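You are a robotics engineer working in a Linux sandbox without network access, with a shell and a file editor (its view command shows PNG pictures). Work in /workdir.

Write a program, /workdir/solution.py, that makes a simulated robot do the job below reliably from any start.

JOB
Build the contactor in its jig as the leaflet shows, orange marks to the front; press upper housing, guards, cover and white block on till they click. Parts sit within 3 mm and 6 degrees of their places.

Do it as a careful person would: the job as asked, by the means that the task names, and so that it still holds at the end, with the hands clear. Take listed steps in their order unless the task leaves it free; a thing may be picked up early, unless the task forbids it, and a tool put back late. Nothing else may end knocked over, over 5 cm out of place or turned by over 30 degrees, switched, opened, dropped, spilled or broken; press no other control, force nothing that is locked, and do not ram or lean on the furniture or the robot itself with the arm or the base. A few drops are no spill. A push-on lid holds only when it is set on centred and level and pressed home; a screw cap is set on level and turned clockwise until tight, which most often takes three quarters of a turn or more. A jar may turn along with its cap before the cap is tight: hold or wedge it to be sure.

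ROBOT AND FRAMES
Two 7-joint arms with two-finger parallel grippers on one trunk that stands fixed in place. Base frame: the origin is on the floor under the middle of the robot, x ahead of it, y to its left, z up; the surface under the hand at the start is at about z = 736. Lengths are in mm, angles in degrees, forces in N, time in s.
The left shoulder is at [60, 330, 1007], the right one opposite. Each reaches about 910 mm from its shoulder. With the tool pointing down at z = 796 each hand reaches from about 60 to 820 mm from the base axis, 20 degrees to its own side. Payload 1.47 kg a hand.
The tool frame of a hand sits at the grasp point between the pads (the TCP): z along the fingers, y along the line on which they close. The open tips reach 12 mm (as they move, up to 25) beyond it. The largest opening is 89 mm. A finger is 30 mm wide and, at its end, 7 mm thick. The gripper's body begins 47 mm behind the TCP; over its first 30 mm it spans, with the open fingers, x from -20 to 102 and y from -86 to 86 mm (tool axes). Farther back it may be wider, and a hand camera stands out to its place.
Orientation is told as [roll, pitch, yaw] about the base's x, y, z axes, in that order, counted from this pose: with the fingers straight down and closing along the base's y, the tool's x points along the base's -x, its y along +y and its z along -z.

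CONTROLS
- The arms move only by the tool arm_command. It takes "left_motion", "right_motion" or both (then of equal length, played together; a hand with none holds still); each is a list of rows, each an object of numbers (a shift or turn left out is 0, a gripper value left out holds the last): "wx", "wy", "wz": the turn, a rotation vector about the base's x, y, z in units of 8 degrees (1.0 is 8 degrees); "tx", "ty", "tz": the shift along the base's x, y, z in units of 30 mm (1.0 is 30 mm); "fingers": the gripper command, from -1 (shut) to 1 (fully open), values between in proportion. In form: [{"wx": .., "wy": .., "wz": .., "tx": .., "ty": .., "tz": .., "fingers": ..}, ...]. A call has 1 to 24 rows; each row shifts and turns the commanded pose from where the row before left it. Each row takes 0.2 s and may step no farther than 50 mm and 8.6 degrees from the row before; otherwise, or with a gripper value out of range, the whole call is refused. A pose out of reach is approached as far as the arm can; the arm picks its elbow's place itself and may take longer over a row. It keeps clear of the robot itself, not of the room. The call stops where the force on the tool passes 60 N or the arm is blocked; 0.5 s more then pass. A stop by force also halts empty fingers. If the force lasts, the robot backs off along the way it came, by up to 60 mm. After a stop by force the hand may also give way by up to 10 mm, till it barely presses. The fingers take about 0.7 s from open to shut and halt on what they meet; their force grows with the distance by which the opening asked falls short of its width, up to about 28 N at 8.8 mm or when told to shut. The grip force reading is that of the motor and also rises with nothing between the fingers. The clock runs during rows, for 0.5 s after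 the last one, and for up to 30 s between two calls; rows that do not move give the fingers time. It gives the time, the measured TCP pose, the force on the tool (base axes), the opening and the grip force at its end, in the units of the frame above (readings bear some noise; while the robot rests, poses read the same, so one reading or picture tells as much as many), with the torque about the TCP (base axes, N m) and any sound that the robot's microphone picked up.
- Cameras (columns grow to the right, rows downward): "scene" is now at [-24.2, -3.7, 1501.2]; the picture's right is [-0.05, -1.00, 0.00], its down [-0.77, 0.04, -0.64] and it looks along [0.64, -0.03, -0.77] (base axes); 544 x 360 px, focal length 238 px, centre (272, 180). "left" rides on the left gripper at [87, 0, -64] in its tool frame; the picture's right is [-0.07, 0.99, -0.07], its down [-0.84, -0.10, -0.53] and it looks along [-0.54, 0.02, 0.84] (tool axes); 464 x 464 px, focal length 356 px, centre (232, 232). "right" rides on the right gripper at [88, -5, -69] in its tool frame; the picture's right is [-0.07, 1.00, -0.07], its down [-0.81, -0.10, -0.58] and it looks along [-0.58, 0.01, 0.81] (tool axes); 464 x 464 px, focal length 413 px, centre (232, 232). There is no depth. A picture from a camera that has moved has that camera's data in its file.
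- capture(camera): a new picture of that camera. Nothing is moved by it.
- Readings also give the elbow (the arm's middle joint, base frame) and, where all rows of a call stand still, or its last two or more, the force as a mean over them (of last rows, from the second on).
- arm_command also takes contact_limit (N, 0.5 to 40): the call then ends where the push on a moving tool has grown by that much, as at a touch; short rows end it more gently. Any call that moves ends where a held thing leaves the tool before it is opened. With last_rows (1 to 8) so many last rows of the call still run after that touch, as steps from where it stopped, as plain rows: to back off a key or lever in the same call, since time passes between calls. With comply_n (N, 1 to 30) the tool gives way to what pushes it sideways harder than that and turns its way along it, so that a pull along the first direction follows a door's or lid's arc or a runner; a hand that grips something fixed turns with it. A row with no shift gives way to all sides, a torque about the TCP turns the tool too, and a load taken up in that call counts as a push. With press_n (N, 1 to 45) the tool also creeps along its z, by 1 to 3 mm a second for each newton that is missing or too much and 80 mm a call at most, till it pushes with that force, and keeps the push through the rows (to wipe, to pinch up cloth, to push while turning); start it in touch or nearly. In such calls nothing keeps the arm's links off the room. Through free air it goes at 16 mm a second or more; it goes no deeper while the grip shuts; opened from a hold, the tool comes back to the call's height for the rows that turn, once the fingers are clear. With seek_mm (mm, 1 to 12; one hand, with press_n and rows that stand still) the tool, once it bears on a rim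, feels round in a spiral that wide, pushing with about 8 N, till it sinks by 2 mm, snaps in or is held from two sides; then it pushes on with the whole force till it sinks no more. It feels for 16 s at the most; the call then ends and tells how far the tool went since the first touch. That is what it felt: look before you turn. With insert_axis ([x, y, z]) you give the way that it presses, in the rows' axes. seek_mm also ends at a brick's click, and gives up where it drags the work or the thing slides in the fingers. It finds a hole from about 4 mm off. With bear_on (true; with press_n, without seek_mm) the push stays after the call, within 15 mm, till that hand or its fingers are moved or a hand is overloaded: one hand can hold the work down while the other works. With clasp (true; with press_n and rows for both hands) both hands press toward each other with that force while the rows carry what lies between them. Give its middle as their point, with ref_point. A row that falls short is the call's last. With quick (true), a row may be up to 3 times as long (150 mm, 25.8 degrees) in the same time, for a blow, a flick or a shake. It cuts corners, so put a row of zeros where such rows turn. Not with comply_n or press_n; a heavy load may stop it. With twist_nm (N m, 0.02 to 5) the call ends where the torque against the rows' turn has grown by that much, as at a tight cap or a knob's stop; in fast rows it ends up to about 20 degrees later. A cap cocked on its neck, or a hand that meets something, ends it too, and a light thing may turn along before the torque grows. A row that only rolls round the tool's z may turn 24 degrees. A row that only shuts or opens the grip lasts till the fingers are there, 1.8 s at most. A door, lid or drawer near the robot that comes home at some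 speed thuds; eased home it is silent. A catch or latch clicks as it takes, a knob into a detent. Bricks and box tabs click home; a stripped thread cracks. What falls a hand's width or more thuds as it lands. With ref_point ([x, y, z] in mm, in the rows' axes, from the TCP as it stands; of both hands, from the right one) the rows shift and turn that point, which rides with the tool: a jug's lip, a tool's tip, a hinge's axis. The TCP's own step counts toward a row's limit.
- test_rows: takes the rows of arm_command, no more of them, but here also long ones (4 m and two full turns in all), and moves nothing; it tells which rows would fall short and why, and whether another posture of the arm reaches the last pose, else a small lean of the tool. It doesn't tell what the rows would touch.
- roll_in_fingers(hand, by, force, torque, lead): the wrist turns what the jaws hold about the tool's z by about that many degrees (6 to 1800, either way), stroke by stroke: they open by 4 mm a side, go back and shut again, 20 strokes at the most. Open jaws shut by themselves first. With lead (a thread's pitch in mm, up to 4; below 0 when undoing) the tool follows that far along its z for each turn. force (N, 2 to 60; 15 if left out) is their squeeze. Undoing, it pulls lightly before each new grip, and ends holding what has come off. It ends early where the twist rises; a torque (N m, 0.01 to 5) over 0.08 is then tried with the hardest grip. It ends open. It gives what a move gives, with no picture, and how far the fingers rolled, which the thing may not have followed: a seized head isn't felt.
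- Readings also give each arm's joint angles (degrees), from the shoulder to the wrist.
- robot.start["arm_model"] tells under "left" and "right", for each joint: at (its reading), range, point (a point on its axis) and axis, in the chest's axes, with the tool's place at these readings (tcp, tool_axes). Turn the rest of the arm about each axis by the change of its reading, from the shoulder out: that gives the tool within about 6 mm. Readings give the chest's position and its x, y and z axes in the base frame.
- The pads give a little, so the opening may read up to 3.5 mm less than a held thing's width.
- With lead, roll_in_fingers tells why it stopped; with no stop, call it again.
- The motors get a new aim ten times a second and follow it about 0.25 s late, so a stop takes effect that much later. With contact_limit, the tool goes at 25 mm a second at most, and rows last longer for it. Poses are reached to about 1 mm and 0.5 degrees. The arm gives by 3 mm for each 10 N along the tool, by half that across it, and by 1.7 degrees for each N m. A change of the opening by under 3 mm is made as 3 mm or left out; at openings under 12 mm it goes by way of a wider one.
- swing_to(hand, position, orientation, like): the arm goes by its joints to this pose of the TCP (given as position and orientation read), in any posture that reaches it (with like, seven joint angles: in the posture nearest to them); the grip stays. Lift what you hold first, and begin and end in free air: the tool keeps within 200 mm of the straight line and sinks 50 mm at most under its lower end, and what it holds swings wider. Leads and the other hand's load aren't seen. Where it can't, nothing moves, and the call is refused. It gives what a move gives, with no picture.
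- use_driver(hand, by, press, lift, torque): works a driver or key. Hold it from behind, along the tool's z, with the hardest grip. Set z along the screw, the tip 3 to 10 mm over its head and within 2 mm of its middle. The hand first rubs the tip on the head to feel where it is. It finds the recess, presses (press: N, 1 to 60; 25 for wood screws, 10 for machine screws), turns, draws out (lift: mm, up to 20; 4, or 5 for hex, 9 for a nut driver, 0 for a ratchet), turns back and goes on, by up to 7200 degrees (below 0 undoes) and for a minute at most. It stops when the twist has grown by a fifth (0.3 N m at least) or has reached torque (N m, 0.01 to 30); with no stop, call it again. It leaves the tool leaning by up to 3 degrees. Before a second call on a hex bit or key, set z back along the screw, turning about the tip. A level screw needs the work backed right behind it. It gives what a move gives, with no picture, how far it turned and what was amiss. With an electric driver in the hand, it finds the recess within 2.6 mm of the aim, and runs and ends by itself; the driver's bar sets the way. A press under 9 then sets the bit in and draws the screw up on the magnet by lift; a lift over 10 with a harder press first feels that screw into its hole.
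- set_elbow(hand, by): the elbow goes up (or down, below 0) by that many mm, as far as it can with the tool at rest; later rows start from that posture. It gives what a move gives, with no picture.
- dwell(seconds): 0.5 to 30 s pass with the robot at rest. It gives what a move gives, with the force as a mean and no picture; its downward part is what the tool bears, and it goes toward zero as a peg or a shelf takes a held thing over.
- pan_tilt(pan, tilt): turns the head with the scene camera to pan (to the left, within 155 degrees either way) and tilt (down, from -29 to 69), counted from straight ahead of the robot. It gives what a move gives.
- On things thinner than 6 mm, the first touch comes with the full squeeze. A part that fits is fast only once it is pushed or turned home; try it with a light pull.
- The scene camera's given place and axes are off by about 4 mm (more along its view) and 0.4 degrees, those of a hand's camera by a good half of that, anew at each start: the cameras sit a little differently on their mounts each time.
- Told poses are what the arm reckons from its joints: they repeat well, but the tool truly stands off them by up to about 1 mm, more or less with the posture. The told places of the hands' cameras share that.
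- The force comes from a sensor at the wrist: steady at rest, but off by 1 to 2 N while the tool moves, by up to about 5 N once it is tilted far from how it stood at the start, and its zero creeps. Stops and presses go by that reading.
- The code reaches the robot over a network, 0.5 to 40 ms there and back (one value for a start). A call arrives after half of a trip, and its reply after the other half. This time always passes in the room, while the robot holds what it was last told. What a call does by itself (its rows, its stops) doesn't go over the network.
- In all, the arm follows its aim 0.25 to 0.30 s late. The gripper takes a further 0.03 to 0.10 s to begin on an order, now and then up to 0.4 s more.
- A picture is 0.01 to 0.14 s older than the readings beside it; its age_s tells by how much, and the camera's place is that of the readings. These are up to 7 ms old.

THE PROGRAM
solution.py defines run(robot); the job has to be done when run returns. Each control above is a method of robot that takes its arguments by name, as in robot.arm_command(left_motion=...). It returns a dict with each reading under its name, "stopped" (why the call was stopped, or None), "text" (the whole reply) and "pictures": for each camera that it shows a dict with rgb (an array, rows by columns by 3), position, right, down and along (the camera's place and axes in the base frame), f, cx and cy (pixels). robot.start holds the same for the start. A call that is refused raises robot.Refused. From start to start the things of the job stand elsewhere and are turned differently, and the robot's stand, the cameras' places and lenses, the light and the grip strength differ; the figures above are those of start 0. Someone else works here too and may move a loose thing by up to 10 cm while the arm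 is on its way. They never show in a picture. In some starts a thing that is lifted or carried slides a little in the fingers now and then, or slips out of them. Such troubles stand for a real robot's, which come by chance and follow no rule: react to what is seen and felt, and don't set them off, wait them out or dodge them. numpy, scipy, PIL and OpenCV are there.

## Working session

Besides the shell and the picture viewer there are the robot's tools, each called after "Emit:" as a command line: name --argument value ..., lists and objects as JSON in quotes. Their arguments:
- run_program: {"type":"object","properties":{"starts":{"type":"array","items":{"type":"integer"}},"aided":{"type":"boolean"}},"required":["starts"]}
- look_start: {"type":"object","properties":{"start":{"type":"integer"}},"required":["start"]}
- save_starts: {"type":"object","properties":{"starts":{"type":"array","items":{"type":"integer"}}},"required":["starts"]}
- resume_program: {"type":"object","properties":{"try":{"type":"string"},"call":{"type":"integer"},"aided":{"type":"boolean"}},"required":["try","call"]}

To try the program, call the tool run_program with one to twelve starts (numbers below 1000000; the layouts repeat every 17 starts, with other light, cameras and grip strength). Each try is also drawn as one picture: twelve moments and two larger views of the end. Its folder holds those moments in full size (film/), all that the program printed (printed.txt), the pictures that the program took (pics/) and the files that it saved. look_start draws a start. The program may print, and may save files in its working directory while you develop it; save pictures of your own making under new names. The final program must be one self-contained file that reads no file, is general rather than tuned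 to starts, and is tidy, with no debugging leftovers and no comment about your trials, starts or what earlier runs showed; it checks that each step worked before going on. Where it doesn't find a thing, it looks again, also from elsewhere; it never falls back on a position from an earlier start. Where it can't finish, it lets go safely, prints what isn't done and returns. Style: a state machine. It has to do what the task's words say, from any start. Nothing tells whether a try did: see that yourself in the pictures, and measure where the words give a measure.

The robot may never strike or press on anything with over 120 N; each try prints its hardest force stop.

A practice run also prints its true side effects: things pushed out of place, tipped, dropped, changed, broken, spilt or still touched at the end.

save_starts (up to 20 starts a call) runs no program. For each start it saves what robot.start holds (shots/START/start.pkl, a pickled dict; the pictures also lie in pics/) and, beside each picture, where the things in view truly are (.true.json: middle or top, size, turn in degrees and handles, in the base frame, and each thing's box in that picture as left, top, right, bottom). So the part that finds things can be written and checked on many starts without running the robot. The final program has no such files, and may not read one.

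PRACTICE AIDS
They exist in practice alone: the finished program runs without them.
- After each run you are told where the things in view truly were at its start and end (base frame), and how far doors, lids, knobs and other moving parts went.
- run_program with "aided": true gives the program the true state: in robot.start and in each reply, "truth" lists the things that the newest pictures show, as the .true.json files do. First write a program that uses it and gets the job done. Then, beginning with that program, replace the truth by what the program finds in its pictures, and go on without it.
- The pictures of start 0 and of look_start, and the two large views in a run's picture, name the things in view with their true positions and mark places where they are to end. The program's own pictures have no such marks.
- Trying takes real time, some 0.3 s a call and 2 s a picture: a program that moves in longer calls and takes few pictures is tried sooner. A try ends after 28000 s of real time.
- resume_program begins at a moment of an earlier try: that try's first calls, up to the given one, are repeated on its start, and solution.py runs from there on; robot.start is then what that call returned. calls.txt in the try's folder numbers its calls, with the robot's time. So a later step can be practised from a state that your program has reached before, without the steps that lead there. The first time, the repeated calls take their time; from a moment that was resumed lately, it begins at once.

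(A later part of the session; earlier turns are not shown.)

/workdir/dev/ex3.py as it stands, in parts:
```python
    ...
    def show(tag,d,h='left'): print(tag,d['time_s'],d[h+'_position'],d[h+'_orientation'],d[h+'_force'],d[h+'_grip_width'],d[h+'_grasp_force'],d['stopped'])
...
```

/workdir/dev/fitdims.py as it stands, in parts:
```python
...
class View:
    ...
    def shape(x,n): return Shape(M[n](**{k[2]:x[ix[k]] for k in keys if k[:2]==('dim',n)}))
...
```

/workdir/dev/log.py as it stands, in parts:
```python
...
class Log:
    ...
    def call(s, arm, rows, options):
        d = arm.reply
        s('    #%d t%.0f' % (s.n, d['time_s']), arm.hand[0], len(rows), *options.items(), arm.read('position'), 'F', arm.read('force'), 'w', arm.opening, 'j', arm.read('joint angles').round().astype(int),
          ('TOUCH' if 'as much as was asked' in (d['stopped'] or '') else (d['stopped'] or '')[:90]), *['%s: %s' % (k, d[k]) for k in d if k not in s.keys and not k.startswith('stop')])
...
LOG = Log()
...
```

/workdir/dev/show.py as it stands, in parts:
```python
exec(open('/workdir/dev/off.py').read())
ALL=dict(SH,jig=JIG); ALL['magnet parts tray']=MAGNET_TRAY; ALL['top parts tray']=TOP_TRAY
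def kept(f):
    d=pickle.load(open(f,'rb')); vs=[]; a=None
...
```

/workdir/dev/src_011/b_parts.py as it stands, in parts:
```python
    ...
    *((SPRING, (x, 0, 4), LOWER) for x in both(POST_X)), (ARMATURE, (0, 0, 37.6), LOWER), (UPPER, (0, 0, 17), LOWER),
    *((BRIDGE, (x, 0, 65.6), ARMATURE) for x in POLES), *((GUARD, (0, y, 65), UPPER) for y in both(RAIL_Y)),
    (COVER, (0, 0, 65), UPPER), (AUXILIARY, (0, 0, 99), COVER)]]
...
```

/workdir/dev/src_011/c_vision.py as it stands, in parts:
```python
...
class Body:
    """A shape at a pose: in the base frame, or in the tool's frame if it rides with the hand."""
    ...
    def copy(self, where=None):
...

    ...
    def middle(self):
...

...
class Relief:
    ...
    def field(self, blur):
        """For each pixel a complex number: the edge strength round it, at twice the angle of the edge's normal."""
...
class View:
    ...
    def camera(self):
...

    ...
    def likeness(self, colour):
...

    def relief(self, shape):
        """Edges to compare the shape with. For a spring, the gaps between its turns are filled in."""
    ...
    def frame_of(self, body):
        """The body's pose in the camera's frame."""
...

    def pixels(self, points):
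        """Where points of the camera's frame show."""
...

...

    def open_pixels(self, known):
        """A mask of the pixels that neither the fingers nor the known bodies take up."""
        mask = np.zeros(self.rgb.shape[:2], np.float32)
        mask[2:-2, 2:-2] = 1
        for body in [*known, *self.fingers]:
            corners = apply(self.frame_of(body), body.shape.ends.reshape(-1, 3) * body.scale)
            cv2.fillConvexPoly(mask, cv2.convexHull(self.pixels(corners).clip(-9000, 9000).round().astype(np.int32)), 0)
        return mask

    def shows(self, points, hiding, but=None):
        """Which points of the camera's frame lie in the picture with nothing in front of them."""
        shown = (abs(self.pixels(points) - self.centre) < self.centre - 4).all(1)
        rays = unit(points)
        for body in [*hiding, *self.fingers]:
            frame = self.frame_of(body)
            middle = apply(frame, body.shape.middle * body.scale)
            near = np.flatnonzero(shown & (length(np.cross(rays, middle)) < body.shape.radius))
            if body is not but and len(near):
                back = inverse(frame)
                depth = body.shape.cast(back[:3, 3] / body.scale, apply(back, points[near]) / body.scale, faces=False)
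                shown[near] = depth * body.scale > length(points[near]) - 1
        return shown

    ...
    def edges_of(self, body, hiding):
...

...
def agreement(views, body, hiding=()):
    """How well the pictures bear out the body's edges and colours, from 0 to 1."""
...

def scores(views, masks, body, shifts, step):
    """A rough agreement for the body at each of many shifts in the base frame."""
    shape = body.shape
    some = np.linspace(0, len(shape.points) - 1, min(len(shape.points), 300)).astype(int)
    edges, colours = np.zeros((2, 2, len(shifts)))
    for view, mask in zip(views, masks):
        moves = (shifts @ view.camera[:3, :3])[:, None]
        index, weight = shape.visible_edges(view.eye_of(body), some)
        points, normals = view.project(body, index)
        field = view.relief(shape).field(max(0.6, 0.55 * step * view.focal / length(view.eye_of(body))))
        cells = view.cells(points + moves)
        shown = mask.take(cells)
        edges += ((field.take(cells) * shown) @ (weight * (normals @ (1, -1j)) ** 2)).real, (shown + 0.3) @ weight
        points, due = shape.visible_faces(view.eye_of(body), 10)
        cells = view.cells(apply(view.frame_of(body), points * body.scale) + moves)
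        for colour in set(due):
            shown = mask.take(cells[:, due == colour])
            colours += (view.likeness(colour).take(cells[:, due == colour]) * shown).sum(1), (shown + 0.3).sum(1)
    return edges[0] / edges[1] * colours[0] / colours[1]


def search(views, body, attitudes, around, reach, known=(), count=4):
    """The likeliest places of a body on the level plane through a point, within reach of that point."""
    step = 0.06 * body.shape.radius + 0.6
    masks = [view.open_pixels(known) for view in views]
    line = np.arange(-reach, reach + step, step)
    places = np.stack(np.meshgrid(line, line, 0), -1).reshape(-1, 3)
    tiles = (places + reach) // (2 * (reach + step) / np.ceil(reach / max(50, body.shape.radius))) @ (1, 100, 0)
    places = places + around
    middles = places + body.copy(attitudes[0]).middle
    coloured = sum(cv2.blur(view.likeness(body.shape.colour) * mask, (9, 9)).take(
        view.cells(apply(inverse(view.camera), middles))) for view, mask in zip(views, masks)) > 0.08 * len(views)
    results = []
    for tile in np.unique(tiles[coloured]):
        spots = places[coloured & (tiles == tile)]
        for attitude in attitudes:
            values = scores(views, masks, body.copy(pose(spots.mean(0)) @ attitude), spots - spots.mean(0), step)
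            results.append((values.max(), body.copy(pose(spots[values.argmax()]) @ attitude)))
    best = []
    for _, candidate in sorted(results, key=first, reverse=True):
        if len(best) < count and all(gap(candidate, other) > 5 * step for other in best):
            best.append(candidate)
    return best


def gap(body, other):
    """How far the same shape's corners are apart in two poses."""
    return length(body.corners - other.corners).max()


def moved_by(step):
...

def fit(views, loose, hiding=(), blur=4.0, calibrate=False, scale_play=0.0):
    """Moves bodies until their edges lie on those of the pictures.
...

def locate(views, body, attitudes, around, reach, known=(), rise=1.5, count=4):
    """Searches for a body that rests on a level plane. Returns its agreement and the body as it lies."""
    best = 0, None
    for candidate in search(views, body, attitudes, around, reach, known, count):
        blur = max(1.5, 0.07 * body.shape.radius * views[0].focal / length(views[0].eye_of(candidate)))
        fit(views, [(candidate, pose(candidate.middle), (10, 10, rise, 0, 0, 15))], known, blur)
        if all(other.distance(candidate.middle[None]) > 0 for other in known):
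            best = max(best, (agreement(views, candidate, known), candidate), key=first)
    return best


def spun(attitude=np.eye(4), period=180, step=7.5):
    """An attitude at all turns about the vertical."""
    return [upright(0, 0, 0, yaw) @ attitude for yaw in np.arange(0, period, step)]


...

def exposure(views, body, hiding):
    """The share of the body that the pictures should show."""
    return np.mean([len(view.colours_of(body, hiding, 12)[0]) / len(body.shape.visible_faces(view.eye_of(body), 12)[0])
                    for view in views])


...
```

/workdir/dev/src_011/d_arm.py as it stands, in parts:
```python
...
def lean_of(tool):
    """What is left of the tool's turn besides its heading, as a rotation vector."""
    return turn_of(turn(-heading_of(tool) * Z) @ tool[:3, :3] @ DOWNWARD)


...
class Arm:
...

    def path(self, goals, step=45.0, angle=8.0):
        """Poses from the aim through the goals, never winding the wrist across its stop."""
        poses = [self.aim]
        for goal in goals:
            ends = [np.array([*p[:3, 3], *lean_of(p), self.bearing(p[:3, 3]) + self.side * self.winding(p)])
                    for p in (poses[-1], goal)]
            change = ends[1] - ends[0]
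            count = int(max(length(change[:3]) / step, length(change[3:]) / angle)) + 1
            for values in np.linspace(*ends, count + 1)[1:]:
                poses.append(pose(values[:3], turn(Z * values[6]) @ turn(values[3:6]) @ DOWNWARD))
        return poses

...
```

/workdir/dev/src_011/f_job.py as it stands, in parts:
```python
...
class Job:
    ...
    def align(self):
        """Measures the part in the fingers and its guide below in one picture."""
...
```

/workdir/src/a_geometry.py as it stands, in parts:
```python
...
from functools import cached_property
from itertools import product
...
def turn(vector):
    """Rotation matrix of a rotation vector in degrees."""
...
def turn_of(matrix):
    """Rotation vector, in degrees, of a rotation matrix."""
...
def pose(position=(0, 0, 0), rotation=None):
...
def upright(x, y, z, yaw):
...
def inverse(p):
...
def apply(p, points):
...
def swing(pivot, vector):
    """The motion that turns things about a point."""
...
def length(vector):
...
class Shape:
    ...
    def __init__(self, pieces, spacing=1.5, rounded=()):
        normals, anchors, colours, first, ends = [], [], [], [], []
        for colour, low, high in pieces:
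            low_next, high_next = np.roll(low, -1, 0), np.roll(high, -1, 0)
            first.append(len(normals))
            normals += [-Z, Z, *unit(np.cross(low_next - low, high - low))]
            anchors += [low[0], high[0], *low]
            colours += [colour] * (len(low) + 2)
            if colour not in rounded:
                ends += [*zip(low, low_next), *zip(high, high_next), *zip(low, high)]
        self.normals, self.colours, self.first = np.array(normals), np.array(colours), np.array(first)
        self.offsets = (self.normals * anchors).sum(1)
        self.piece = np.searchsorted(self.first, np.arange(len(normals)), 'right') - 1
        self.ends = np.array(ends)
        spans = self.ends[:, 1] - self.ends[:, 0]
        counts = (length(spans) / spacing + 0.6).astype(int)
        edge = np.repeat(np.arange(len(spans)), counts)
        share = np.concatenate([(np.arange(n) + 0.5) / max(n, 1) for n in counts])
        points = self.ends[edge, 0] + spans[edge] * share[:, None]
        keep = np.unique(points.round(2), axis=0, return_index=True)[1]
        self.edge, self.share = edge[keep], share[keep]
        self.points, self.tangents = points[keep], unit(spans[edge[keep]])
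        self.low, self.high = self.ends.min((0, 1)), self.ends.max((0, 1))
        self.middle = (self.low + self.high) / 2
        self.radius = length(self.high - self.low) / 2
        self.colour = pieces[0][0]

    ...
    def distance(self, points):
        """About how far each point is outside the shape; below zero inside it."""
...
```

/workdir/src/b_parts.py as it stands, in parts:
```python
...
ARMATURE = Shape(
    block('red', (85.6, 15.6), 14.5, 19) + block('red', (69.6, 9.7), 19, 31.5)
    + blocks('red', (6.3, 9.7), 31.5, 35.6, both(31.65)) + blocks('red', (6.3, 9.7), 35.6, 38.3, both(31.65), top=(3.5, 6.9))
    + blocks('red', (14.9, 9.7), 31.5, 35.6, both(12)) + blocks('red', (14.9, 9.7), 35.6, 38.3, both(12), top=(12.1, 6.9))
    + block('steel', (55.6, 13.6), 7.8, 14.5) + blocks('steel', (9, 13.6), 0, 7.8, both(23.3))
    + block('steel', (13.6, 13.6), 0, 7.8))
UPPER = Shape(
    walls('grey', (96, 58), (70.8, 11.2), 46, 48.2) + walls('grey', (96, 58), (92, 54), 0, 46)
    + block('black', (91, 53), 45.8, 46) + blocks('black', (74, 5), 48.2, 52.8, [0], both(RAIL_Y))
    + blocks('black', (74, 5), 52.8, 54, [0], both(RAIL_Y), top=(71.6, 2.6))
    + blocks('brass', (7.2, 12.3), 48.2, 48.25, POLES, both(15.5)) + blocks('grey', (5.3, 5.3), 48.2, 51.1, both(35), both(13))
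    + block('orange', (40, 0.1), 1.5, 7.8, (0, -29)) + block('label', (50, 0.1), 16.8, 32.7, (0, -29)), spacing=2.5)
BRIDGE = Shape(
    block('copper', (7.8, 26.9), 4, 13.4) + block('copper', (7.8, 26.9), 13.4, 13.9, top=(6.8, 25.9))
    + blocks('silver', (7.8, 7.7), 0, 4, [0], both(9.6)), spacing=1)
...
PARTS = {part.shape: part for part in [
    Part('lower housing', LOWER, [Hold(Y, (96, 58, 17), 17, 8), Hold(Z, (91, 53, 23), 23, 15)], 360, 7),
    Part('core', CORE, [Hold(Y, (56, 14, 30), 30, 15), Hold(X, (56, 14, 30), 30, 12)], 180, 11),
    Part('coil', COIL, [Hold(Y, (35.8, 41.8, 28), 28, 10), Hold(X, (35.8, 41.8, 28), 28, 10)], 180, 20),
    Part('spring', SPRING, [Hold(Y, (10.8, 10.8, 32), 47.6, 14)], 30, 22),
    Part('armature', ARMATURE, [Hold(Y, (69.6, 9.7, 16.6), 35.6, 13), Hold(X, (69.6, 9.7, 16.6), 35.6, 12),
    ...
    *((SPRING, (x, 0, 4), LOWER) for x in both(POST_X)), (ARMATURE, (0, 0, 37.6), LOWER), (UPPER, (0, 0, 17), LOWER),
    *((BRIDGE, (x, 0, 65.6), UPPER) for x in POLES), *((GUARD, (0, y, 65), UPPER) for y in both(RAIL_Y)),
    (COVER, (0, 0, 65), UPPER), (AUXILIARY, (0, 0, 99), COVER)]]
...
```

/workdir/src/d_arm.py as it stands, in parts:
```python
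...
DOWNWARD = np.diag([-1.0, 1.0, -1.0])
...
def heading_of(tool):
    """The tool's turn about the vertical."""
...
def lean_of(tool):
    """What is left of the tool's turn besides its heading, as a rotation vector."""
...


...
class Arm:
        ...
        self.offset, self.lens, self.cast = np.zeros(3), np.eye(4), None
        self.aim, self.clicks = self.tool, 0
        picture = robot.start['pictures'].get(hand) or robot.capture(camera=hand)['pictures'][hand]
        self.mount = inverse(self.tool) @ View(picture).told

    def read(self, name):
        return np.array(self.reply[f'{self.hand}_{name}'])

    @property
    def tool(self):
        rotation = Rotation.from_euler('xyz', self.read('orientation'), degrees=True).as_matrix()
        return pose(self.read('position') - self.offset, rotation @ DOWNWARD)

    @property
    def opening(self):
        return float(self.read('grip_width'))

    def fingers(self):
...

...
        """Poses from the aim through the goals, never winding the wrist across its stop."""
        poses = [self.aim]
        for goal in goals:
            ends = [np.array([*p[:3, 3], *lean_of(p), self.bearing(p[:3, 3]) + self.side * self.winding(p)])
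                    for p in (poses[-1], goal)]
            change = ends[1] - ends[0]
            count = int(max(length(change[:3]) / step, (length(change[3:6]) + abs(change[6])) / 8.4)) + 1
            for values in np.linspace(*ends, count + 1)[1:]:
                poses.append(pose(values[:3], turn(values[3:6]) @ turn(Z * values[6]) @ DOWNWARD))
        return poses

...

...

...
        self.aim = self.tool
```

```bash
cd /workdir && cat dev/t19.py | head -3 && git status 2>/dev/null | head -2; cp -r src /workdir/dev/src_011 && python - <<'E'
import re
def sub(f,a,b,n=1):
    s=open(f).read(); assert s.count(a)>=1,(f,a); open(f,'w').write(s.replace(a,b,n))
f='src/d_arm.py'
sub(f,"""    return turn_of(turn(-heading_of(tool) * Z) @ tool[:3, :3] @ DOWNWARD)""","""    return turn_of(tool[:3, :3] @ DOWNWARD @ turn(-heading_of(tool) * Z))""")
sub(f,"def path(self, goals, step=45.0, angle=8.0):","def path(self, goals, step=45.0):")
sub(f,"length(change[3:]) / angle)) + 1","(length(change[3:6]) + abs(change[6])) / 8.4)) + 1")
sub(f,"turn(Z * values[6]) @ turn(values[3:6]) @ DOWNWARD","turn(values[3:6]) @ turn(Z * values[6]) @ DOWNWARD")
s=open(f).read(); i=s.index("    @property\n    def parking")
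open(f,'w').write(s[:i]+'''    def rest_pose(self, outward):
        """A pose high over the bench, turned outward about the shoulder, in which the upper arm stands upright."""
        return pose(self.shoulder, turn(Z * outward * self.side)) @ pose((485, 0, 10), turn(Z * 55 * self.side) @ DOWNWARD)

    def straighten(self, outward):
        """In the rest pose, undoes the twist that the joints have gathered."""
        goal = self.rest_pose(outward)
        with suppress(self.robot.Refused):
            self.reply = self.robot.swing_to(hand=self.hand, position=goal[:3, 3].tolist(),
                                             orientation=[0, 0, float(heading_of(goal))], like=[-outward, 0, 0, 110, 0, 70, -125])
        LOG.call(self, [], {'swing': outward})  #dev
        self.aim = self.tool
''')
sub('src/a_geometry.py',"from functools import","from contextlib import suppress\nfrom functools import")
sub('src/b_parts.py',"(BRIDGE, (x, 0, 65.6), ARMATURE)","(BRIDGE, (x, 0, 65.6), UPPER)")
E
grep -n -A32 '===== 5' runs/011_start7/log.txt | sed -E 's/ +/ /g' | cut -c1-150 | head -40
```

```text
exec(open('/workdir/dev/show.py').read())
def one(f):
    (v,),(seen,guide),H,d=kept(f); prior=seen.copy(d['prior']); out=[]
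229:===== 5 armature 0
230-plan 2.3 grip -0.0 right 9.34 23.34 [ 0.3 0. -0.9 -7.3 0. 46.2] True
231- #181 t380 r 10 [ 785. -207.1 864.6] F [-0.1 0.3 0.2] w 88.80 j [ 9 57 2 49 -2 66 -36] 
232- #183 t383 r 14 [ 780.4 -257.5 861.1] F [-0.3 0.1 -0.1] w 88.80 j [ 11 57 -12 51 11 68 46] 
233-close 0.77 armature [769.0, -228.0, 762.0] err [0.7 0.4 2.5] 0.33 tilt 0.00 0
234-plan 2.3 grip 0.0 right 9.34 23.34 [-0.3 0. -0.9 7.3 0. 46.2] True
235- #185 t385 r 4 [ 764. -220.5 841.3] F [-0.3 0.1 -0.4] w 24.10 j [ 27 50 -21 72 -1 49 58] 
236- #186 t387 r 7 ('contact_limit', 5) [ 763.7 -221.9 813.5] F [-0.1 0.4 0.3] w 23.70 j [ 27 52 -21 73 -1 46 59] 
237-hover 0.82 [ 0.3 0.6 -0. ] [0.1 0.1 0.2]
238- #188 t390 r 10 ('contact_limit', 4) [ 763.8 -222.2 790.5] F [-0.3 0.1 0.2] w 23.70 j [ 26 54 -21 73 0 44 59] 
239-grasp [0.4 0.3 0.1]
240- #189 t391 r 2 [ 763.2 -222.1 791.1] F [-0.7 0.3 1.4] w 9.60 j [ 27 54 -21 73 -1 44 60] 
241-grip 0.26
242- #190 t392 r 4 [ 763.1 -221.8 829. ] F [-0.3 0.3 -1.3] w 9.60 j [ 27 51 -21 71 -1 49 59] 
243- #191 t398 r 22 [684. 40.4 856.2] F [-0.2 0.4 -0.7] w 9.60 j [ 12 63 30 46 -7 70 -76] 
244-align 0.76 0.72 [-0.4 -0. 0.2] [ 0.2 -0. -0.2] guide [ 0.5 0.1 -0. ]
245-held armature [683.0, 47.0, 827.0] err [ 0.1 -1.1 2.8] 0.23 tilt 0.08 0
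246- #193 t400 r 6 ('contact_limit', 5) [684. 40.4 842.2] F [-0.1 0.3 -0.8] w 9.60 j [ 12 64 30 48 -7 68 -76] 
247- #194 t402 r 11 ('contact_limit', 4) [684.8 39.5 833. ] F [0. 0. 2.7] w 9.60 j [ 12 64 30 48 -7 67 -77] 
248- lower [ 0.6 -0.1 -0.2]
249-insert 0 [ 0. 0.6 -0.1]
250- #195 t403 r 2 [683.7 39.9 830.8] F [-0.1 0.3 -0.9] w 15.20 j [ 12 64 29 49 -7 66 -76] 
251- #196 t405 r 5 [683.8 39.8 860.7] F [-0.3 0.1 -0.9] w 15.20 j [ 13 62 29 47 -7 70 -75] 
252- #197 t406 r 5 [666.5 74.7 904.3] F [0. 0.1 0.1] w 88.80 j [ 24 54 21 51 -19 68 -64] 
253- #199 t410 r 14 [702.8 39. 908. ] F [-0.2 0.2 0.1] w 88.80 j [26 55 7 48 -6 67 18] 
254-built 0.32 armature [683.0, 41.0, 808.0] err [-0.3 2.6 -0.8] -1.31 tilt 2.45 5
255-seated? [-0.7 -1.5 0.4] 2.98 2.71
256-===== 6 upper housing 0
257-plan 0.0 grip 0.0 left 55.69 69.69 [ 0. 0. -1. 0. 0. 47.2] True
258- #201 t414 r 17 [ 329.5 -519.5 1018.3] F [0. 0.4 0.2] w 88.80 j [ -12 -31 -18 136 -10 74 -116] 
259- #202 t418 l 16 [588.4 315.7 881. ] F [ 0.9 -0.4 -0.8] w 88.80 j [120 -86 -75 104 -83 104 67] 
260- #204 t422 l 14 [603.2 297.9 881.5] F [ 0.5 -0.3 -0.8] w 88.80 j [125 -87 -74 100 -84 105 -22] 
261-close 0.79 upper housing [587.0, 299.0, 770.0] err [-0.5 0.2 1.4] 0.51 tilt 0.00 0
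```

```bash
cd /workdir && python dev/show.py 330 4 1 '011_start13/k012' '011_start7/k031' '011_start7/k032'
```

```text
(no output)
```

View /workdir/view/a.png

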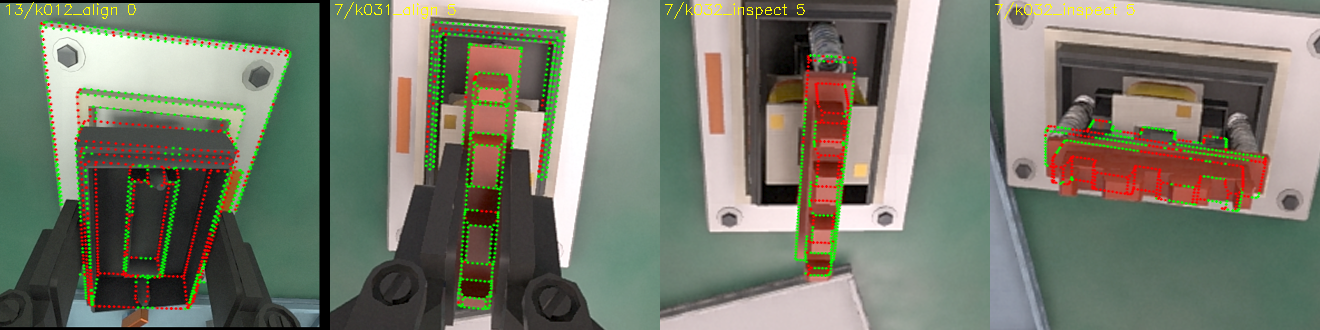

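```bash
cd /workdir && cat > dev/ed.py <<'E'
def sub(f,a,b,n=1):
    f='/workdir/'+f; s=open(f).read(); assert s.count(a)>=1,(f,a); open(f,'w').write(s.replace(a,b,n))
def between(f,a,b,new):
    f='/workdir/'+f; s=open(f).read(); i=s.index(a); j=s.index(b,i+1) if b else len(s); open(f,'w').write(s[:i]+new+s[j:])
E
python - <<'E'
exec(open('/workdir/dev/ed.py').read())
f='src/c_vision.py'
between(f,"    def open_pixels","    def shows",'''    def open_pixels(self, known, beneath=()):
        """A mask of the pixels that are taken up neither by the fingers and known bodies nor by edges of those beneath."""
        mask, lines = np.zeros((2, *self.rgb.shape[:2]), np.float32)
        mask[2:-2, 2:-2] = 1
        for body in [*known, *self.fingers]:
            corners = apply(self.frame_of(body), body.shape.ends.reshape(-1, 3) * body.scale)
            cv2.fillConvexPoly(mask, cv2.convexHull(self.pixels(corners).clip(-9000, 9000).round().astype(np.int32)), 0)
        for body in beneath:
            index = self.edges_of(body, beneath)[0]
            for along in np.linspace(-2.5, 2.5, 7):
                points = body.shape.points[index] + along * body.shape.tangents[index]
                lines.flat[self.cells(apply(self.frame_of(body), points * body.scale))] = 1
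        return mask * (1 - cv2.dilate(lines, np.ones((5, 5))))

''')
between(f,"def search(","def gap(",'''def search(views, masks, body, attitudes, places, count):
    """The likeliest poses of a body: each is one of the attitudes at one of the places."""
    middles, size = places + body.copy(attitudes[0]).middle, body.shape.radius
    coloured = edged = 0
    for view, mask in zip(views, masks):
        cells = view.cells(apply(inverse(view.camera), middles))
        width = int(size * view.focal / length(middles.mean(0) - view.camera[:3, 3])) * 2 + 1
        coloured += cv2.blur(view.likeness(body.shape.colour) * mask, (9, 9)).take(cells)
        edged += cv2.blur((abs(view.relief(body.shape).field(0.8)) > 0.4) * mask, (width, width)).take(cells) * width > 1.5
    places = places[(coloured > 0.08 * len(views)) & (edged > len(views) / 2)]
    tiles = places // (2 * max(50, size)) @ (1, 100, 0)
    results = []
    for tile, attitude in product(np.unique(tiles), attitudes):
        spots = places[tiles == tile]
        values = scores(views, masks, body.copy(pose(spots.mean(0)) @ attitude), spots - spots.mean(0))
        results.append((values.max(), body.copy(pose(spots[values.argmax()]) @ attitude)))
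    best = []
    for _, candidate in sorted(results, key=first, reverse=True):
        if len(best) < count and all(gap(candidate, other) > 5 * body.shape.grain for other in best):
            best.append(candidate)
    return best


''')
sub(f,"def scores(views, masks, body, shifts, step):","def scores(views, masks, body, shifts):")
sub(f,"0.55 * step *","0.55 * shape.grain *")
sub('src/a_geometry.py',"        self.colour = pieces[0][0]","        self.grain = 0.06 * self.radius + 0.6\n        self.colour = pieces[0][0]")
between(f,"def locate(","def spun(",'''def best_fit(views, bodies, play, hiding=(), blur=4.0, enough=1.0):
    """Fits guesses at one body in turn until one agrees well enough. Returns the best agreement and that fit."""
    best = -1, None
    for body in map(Body.copy, bodies):
        fit(views, [(body, pose(body.middle), play)], hiding, blur)
        best = max(best, (agreement(views, body, hiding), body), key=first)
        if best[0] > enough:
            break
    return best


def locate(views, body, attitudes, places, known=(), beneath=(), rise=1.5, tilt=0, count=4):
    """Searches for a body. Returns its agreement and the body as it lies."""
    guesses = search(views, [view.open_pixels(known, beneath) for view in views], body, attitudes, places, count)
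    guesses = [guess for guess in guesses if all(other.distance(guess.middle[None]) > 0 for other in known)]
    blur = max(1.5, 0.07 * body.shape.radius * views[0].focal / length(places.mean(0) - views[0].camera[:3, 3]))
    return best_fit(views, guesses, (10, 10, rise, tilt, tilt, 15), [*known, *beneath], blur)


def grid(shape, around, reach, height=0):
    """Places round a point, closely enough spaced to search for the shape."""
    lines = [np.arange(-(span // shape.grain), span // shape.grain + 1) * shape.grain for span in (reach, reach, height)]
    return np.stack(np.meshgrid(*lines), -1).reshape(-1, 3) + around


def jostled(body, shift=3.5, angle=8):
    """The body as it is, then a little shifted and turned in all ways."""
    steps = [np.zeros(6), *(np.eye(6) * np.repeat([shift, angle], 3)), *(-np.eye(6) * np.repeat([shift, angle], 3))]
    frame = pose(body.middle, body.pose[:3, :3])
    return [body.copy(frame @ moved_by(step) @ inverse(frame) @ body.pose) for step in steps]


def flipped(body):
    """The body as it is, and turned about its middle in the ways that leave its outline much the same."""
    turns = [Z * 0, X * 180, *[Y * 180, Z * 180] * (PARTS[body.shape].period == 360)]
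    return [body.copy(swing(body.middle, body.pose[:3, :3] @ vector) @ body.pose) for vector in turns]


''')
sub(f,"def exposure(",'''def tumbled(body, step=18):
    """Attitudes of the body at all turns in space, with its middle at the origin."""
    rolls = np.arange(0, 180, step) if PARTS[body.shape].period > 90 else [0]
    return [pose(rotation=turn(Z * yaw) @ turn(X * tilt) @ turn(Z * roll)) @ pose(-body.shape.middle * body.scale)
            for tilt in range(0, 181, step) for roll in rolls
            for yaw in np.linspace(0, 360, int(360 * np.sin(np.radians(tilt)) / step) + 1, endpoint=False)]


def exposure(''')
E
cat > dev/t19.py <<'E'
exec(open('/workdir/dev/show.py').read())
def one(f):
    (v,),(seen,guide),H,d=kept(f); prior=seen.copy(d['prior']); out=[]
    down=-v.tool[2,:3]; t0=time.time()
    r0=best_fit([v],[prior],(3,.5,.4,1,4,1))
    G=[prior.copy(pose(down*s)@swing(Z*15,Y*a)@prior.pose) for a in (0,7,-7,15,-15) for s in (0,3,6,9)]
    r1=best_fit([v],G,(3,1,3,3,5,2),enough=.65)
    for sc,b in (r0,r1):
        m=b.pose@inverse(prior.pose); sh=apply(m,Z*15)-Z*15
        out.append('%.2f'%sc+str(sh.round(1))+str(turn_of(m[:3,:3]).round(0)))
    return (f.split('start')[1][:-10].ljust(8)+' %2d '%d['step']+' '.join(out)+' %.0fs'%(time.time()-t0)) if r0[0]<.6 else None
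if __name__=='__main__':
    from multiprocessing import Pool
    print(*filter(None,Pool(2).map(one,sorted(glob.glob('runs/'+sys.argv[1]+'/k*align.pkl')))),sep='\n')
E
python dev/t19.py '011_start[17]*' | grep -v -E 'k04[1-4]|k07[5-8]'
```

```text
1/k019    3 0.38[-0.3 -0.1 -0. ][ 0. -2.  0.] 0.41[-0.5 -0.2  0.3][  0. -14.  -0.] 0s
1/k023    4 0.47[-0.9  0.3  0. ][ 0. -2.  0.] 0.47[-0.1  0.8  6.1][ 1. -8. -0.] 0s
13/k007   0 0.36[1.1 0.  0.2][-1. -0.  0.] 0.76[-1.2 -1.   7.3][-3.  1.  0.] 0s
13/k008   0 0.47[0.7 0.1 0.3][-1. -3.  1.] 0.77[-1.6 -0.9  7.3][-3.  1.  0.] 0s
13/k012   0 0.40[-0.9  0.1  0.2][ 1. -0. -0.] 0.75[-1.4  0.6  0.2][ 8. -0. -0.] 0s
13/k028   3 0.41[0.2 0.4 0. ][-0. -2.  0.] 0.47[0.2 0.1 3.6][-1. -5. -0.] 0s
13/k032   4 0.45[ 1.4 -0.1  0.1][ 0. -3.  0.] 0.48[-0.6  0.   2.4][ 1. -3.  0.] 0s
13/k040   6 0.24[-0.6  0.   0.3][ 0. -1. -0.] 0.80[-0.8  0.   4.5][ 0.  1. -0.] 0s
13/k056   8 0.47[-0.5  0.1  0.2][-0.  0. -0.] 0.46[-3.   0.2  2.4][0. 5. 0.] 0s
13/k060   9 0.38[-0.4 -0.4 -0. ][-0. -0. -0.] 0.40[-2.5  0.1  2.1][-0.  0. -0.] 0s
13/k074  12 0.42[1.6 0.1 0.2][ 1. -2.  1.] 0.69[-0.9  0.   4.1][0. 1. 0.] 0s
7/k023    3 0.57[-0.5  0.1  0. ][ 0. -2.  0.] 0.57[ 0.1  0.2 -0.6][ 0. -2.  0.] 0s
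7/k027    4 0.53[0.2 0.1 0. ][ 0. -2.  0.] 0.54[ 0.5  0.2 -0.3][ 0. -2. -0.] 0s
```

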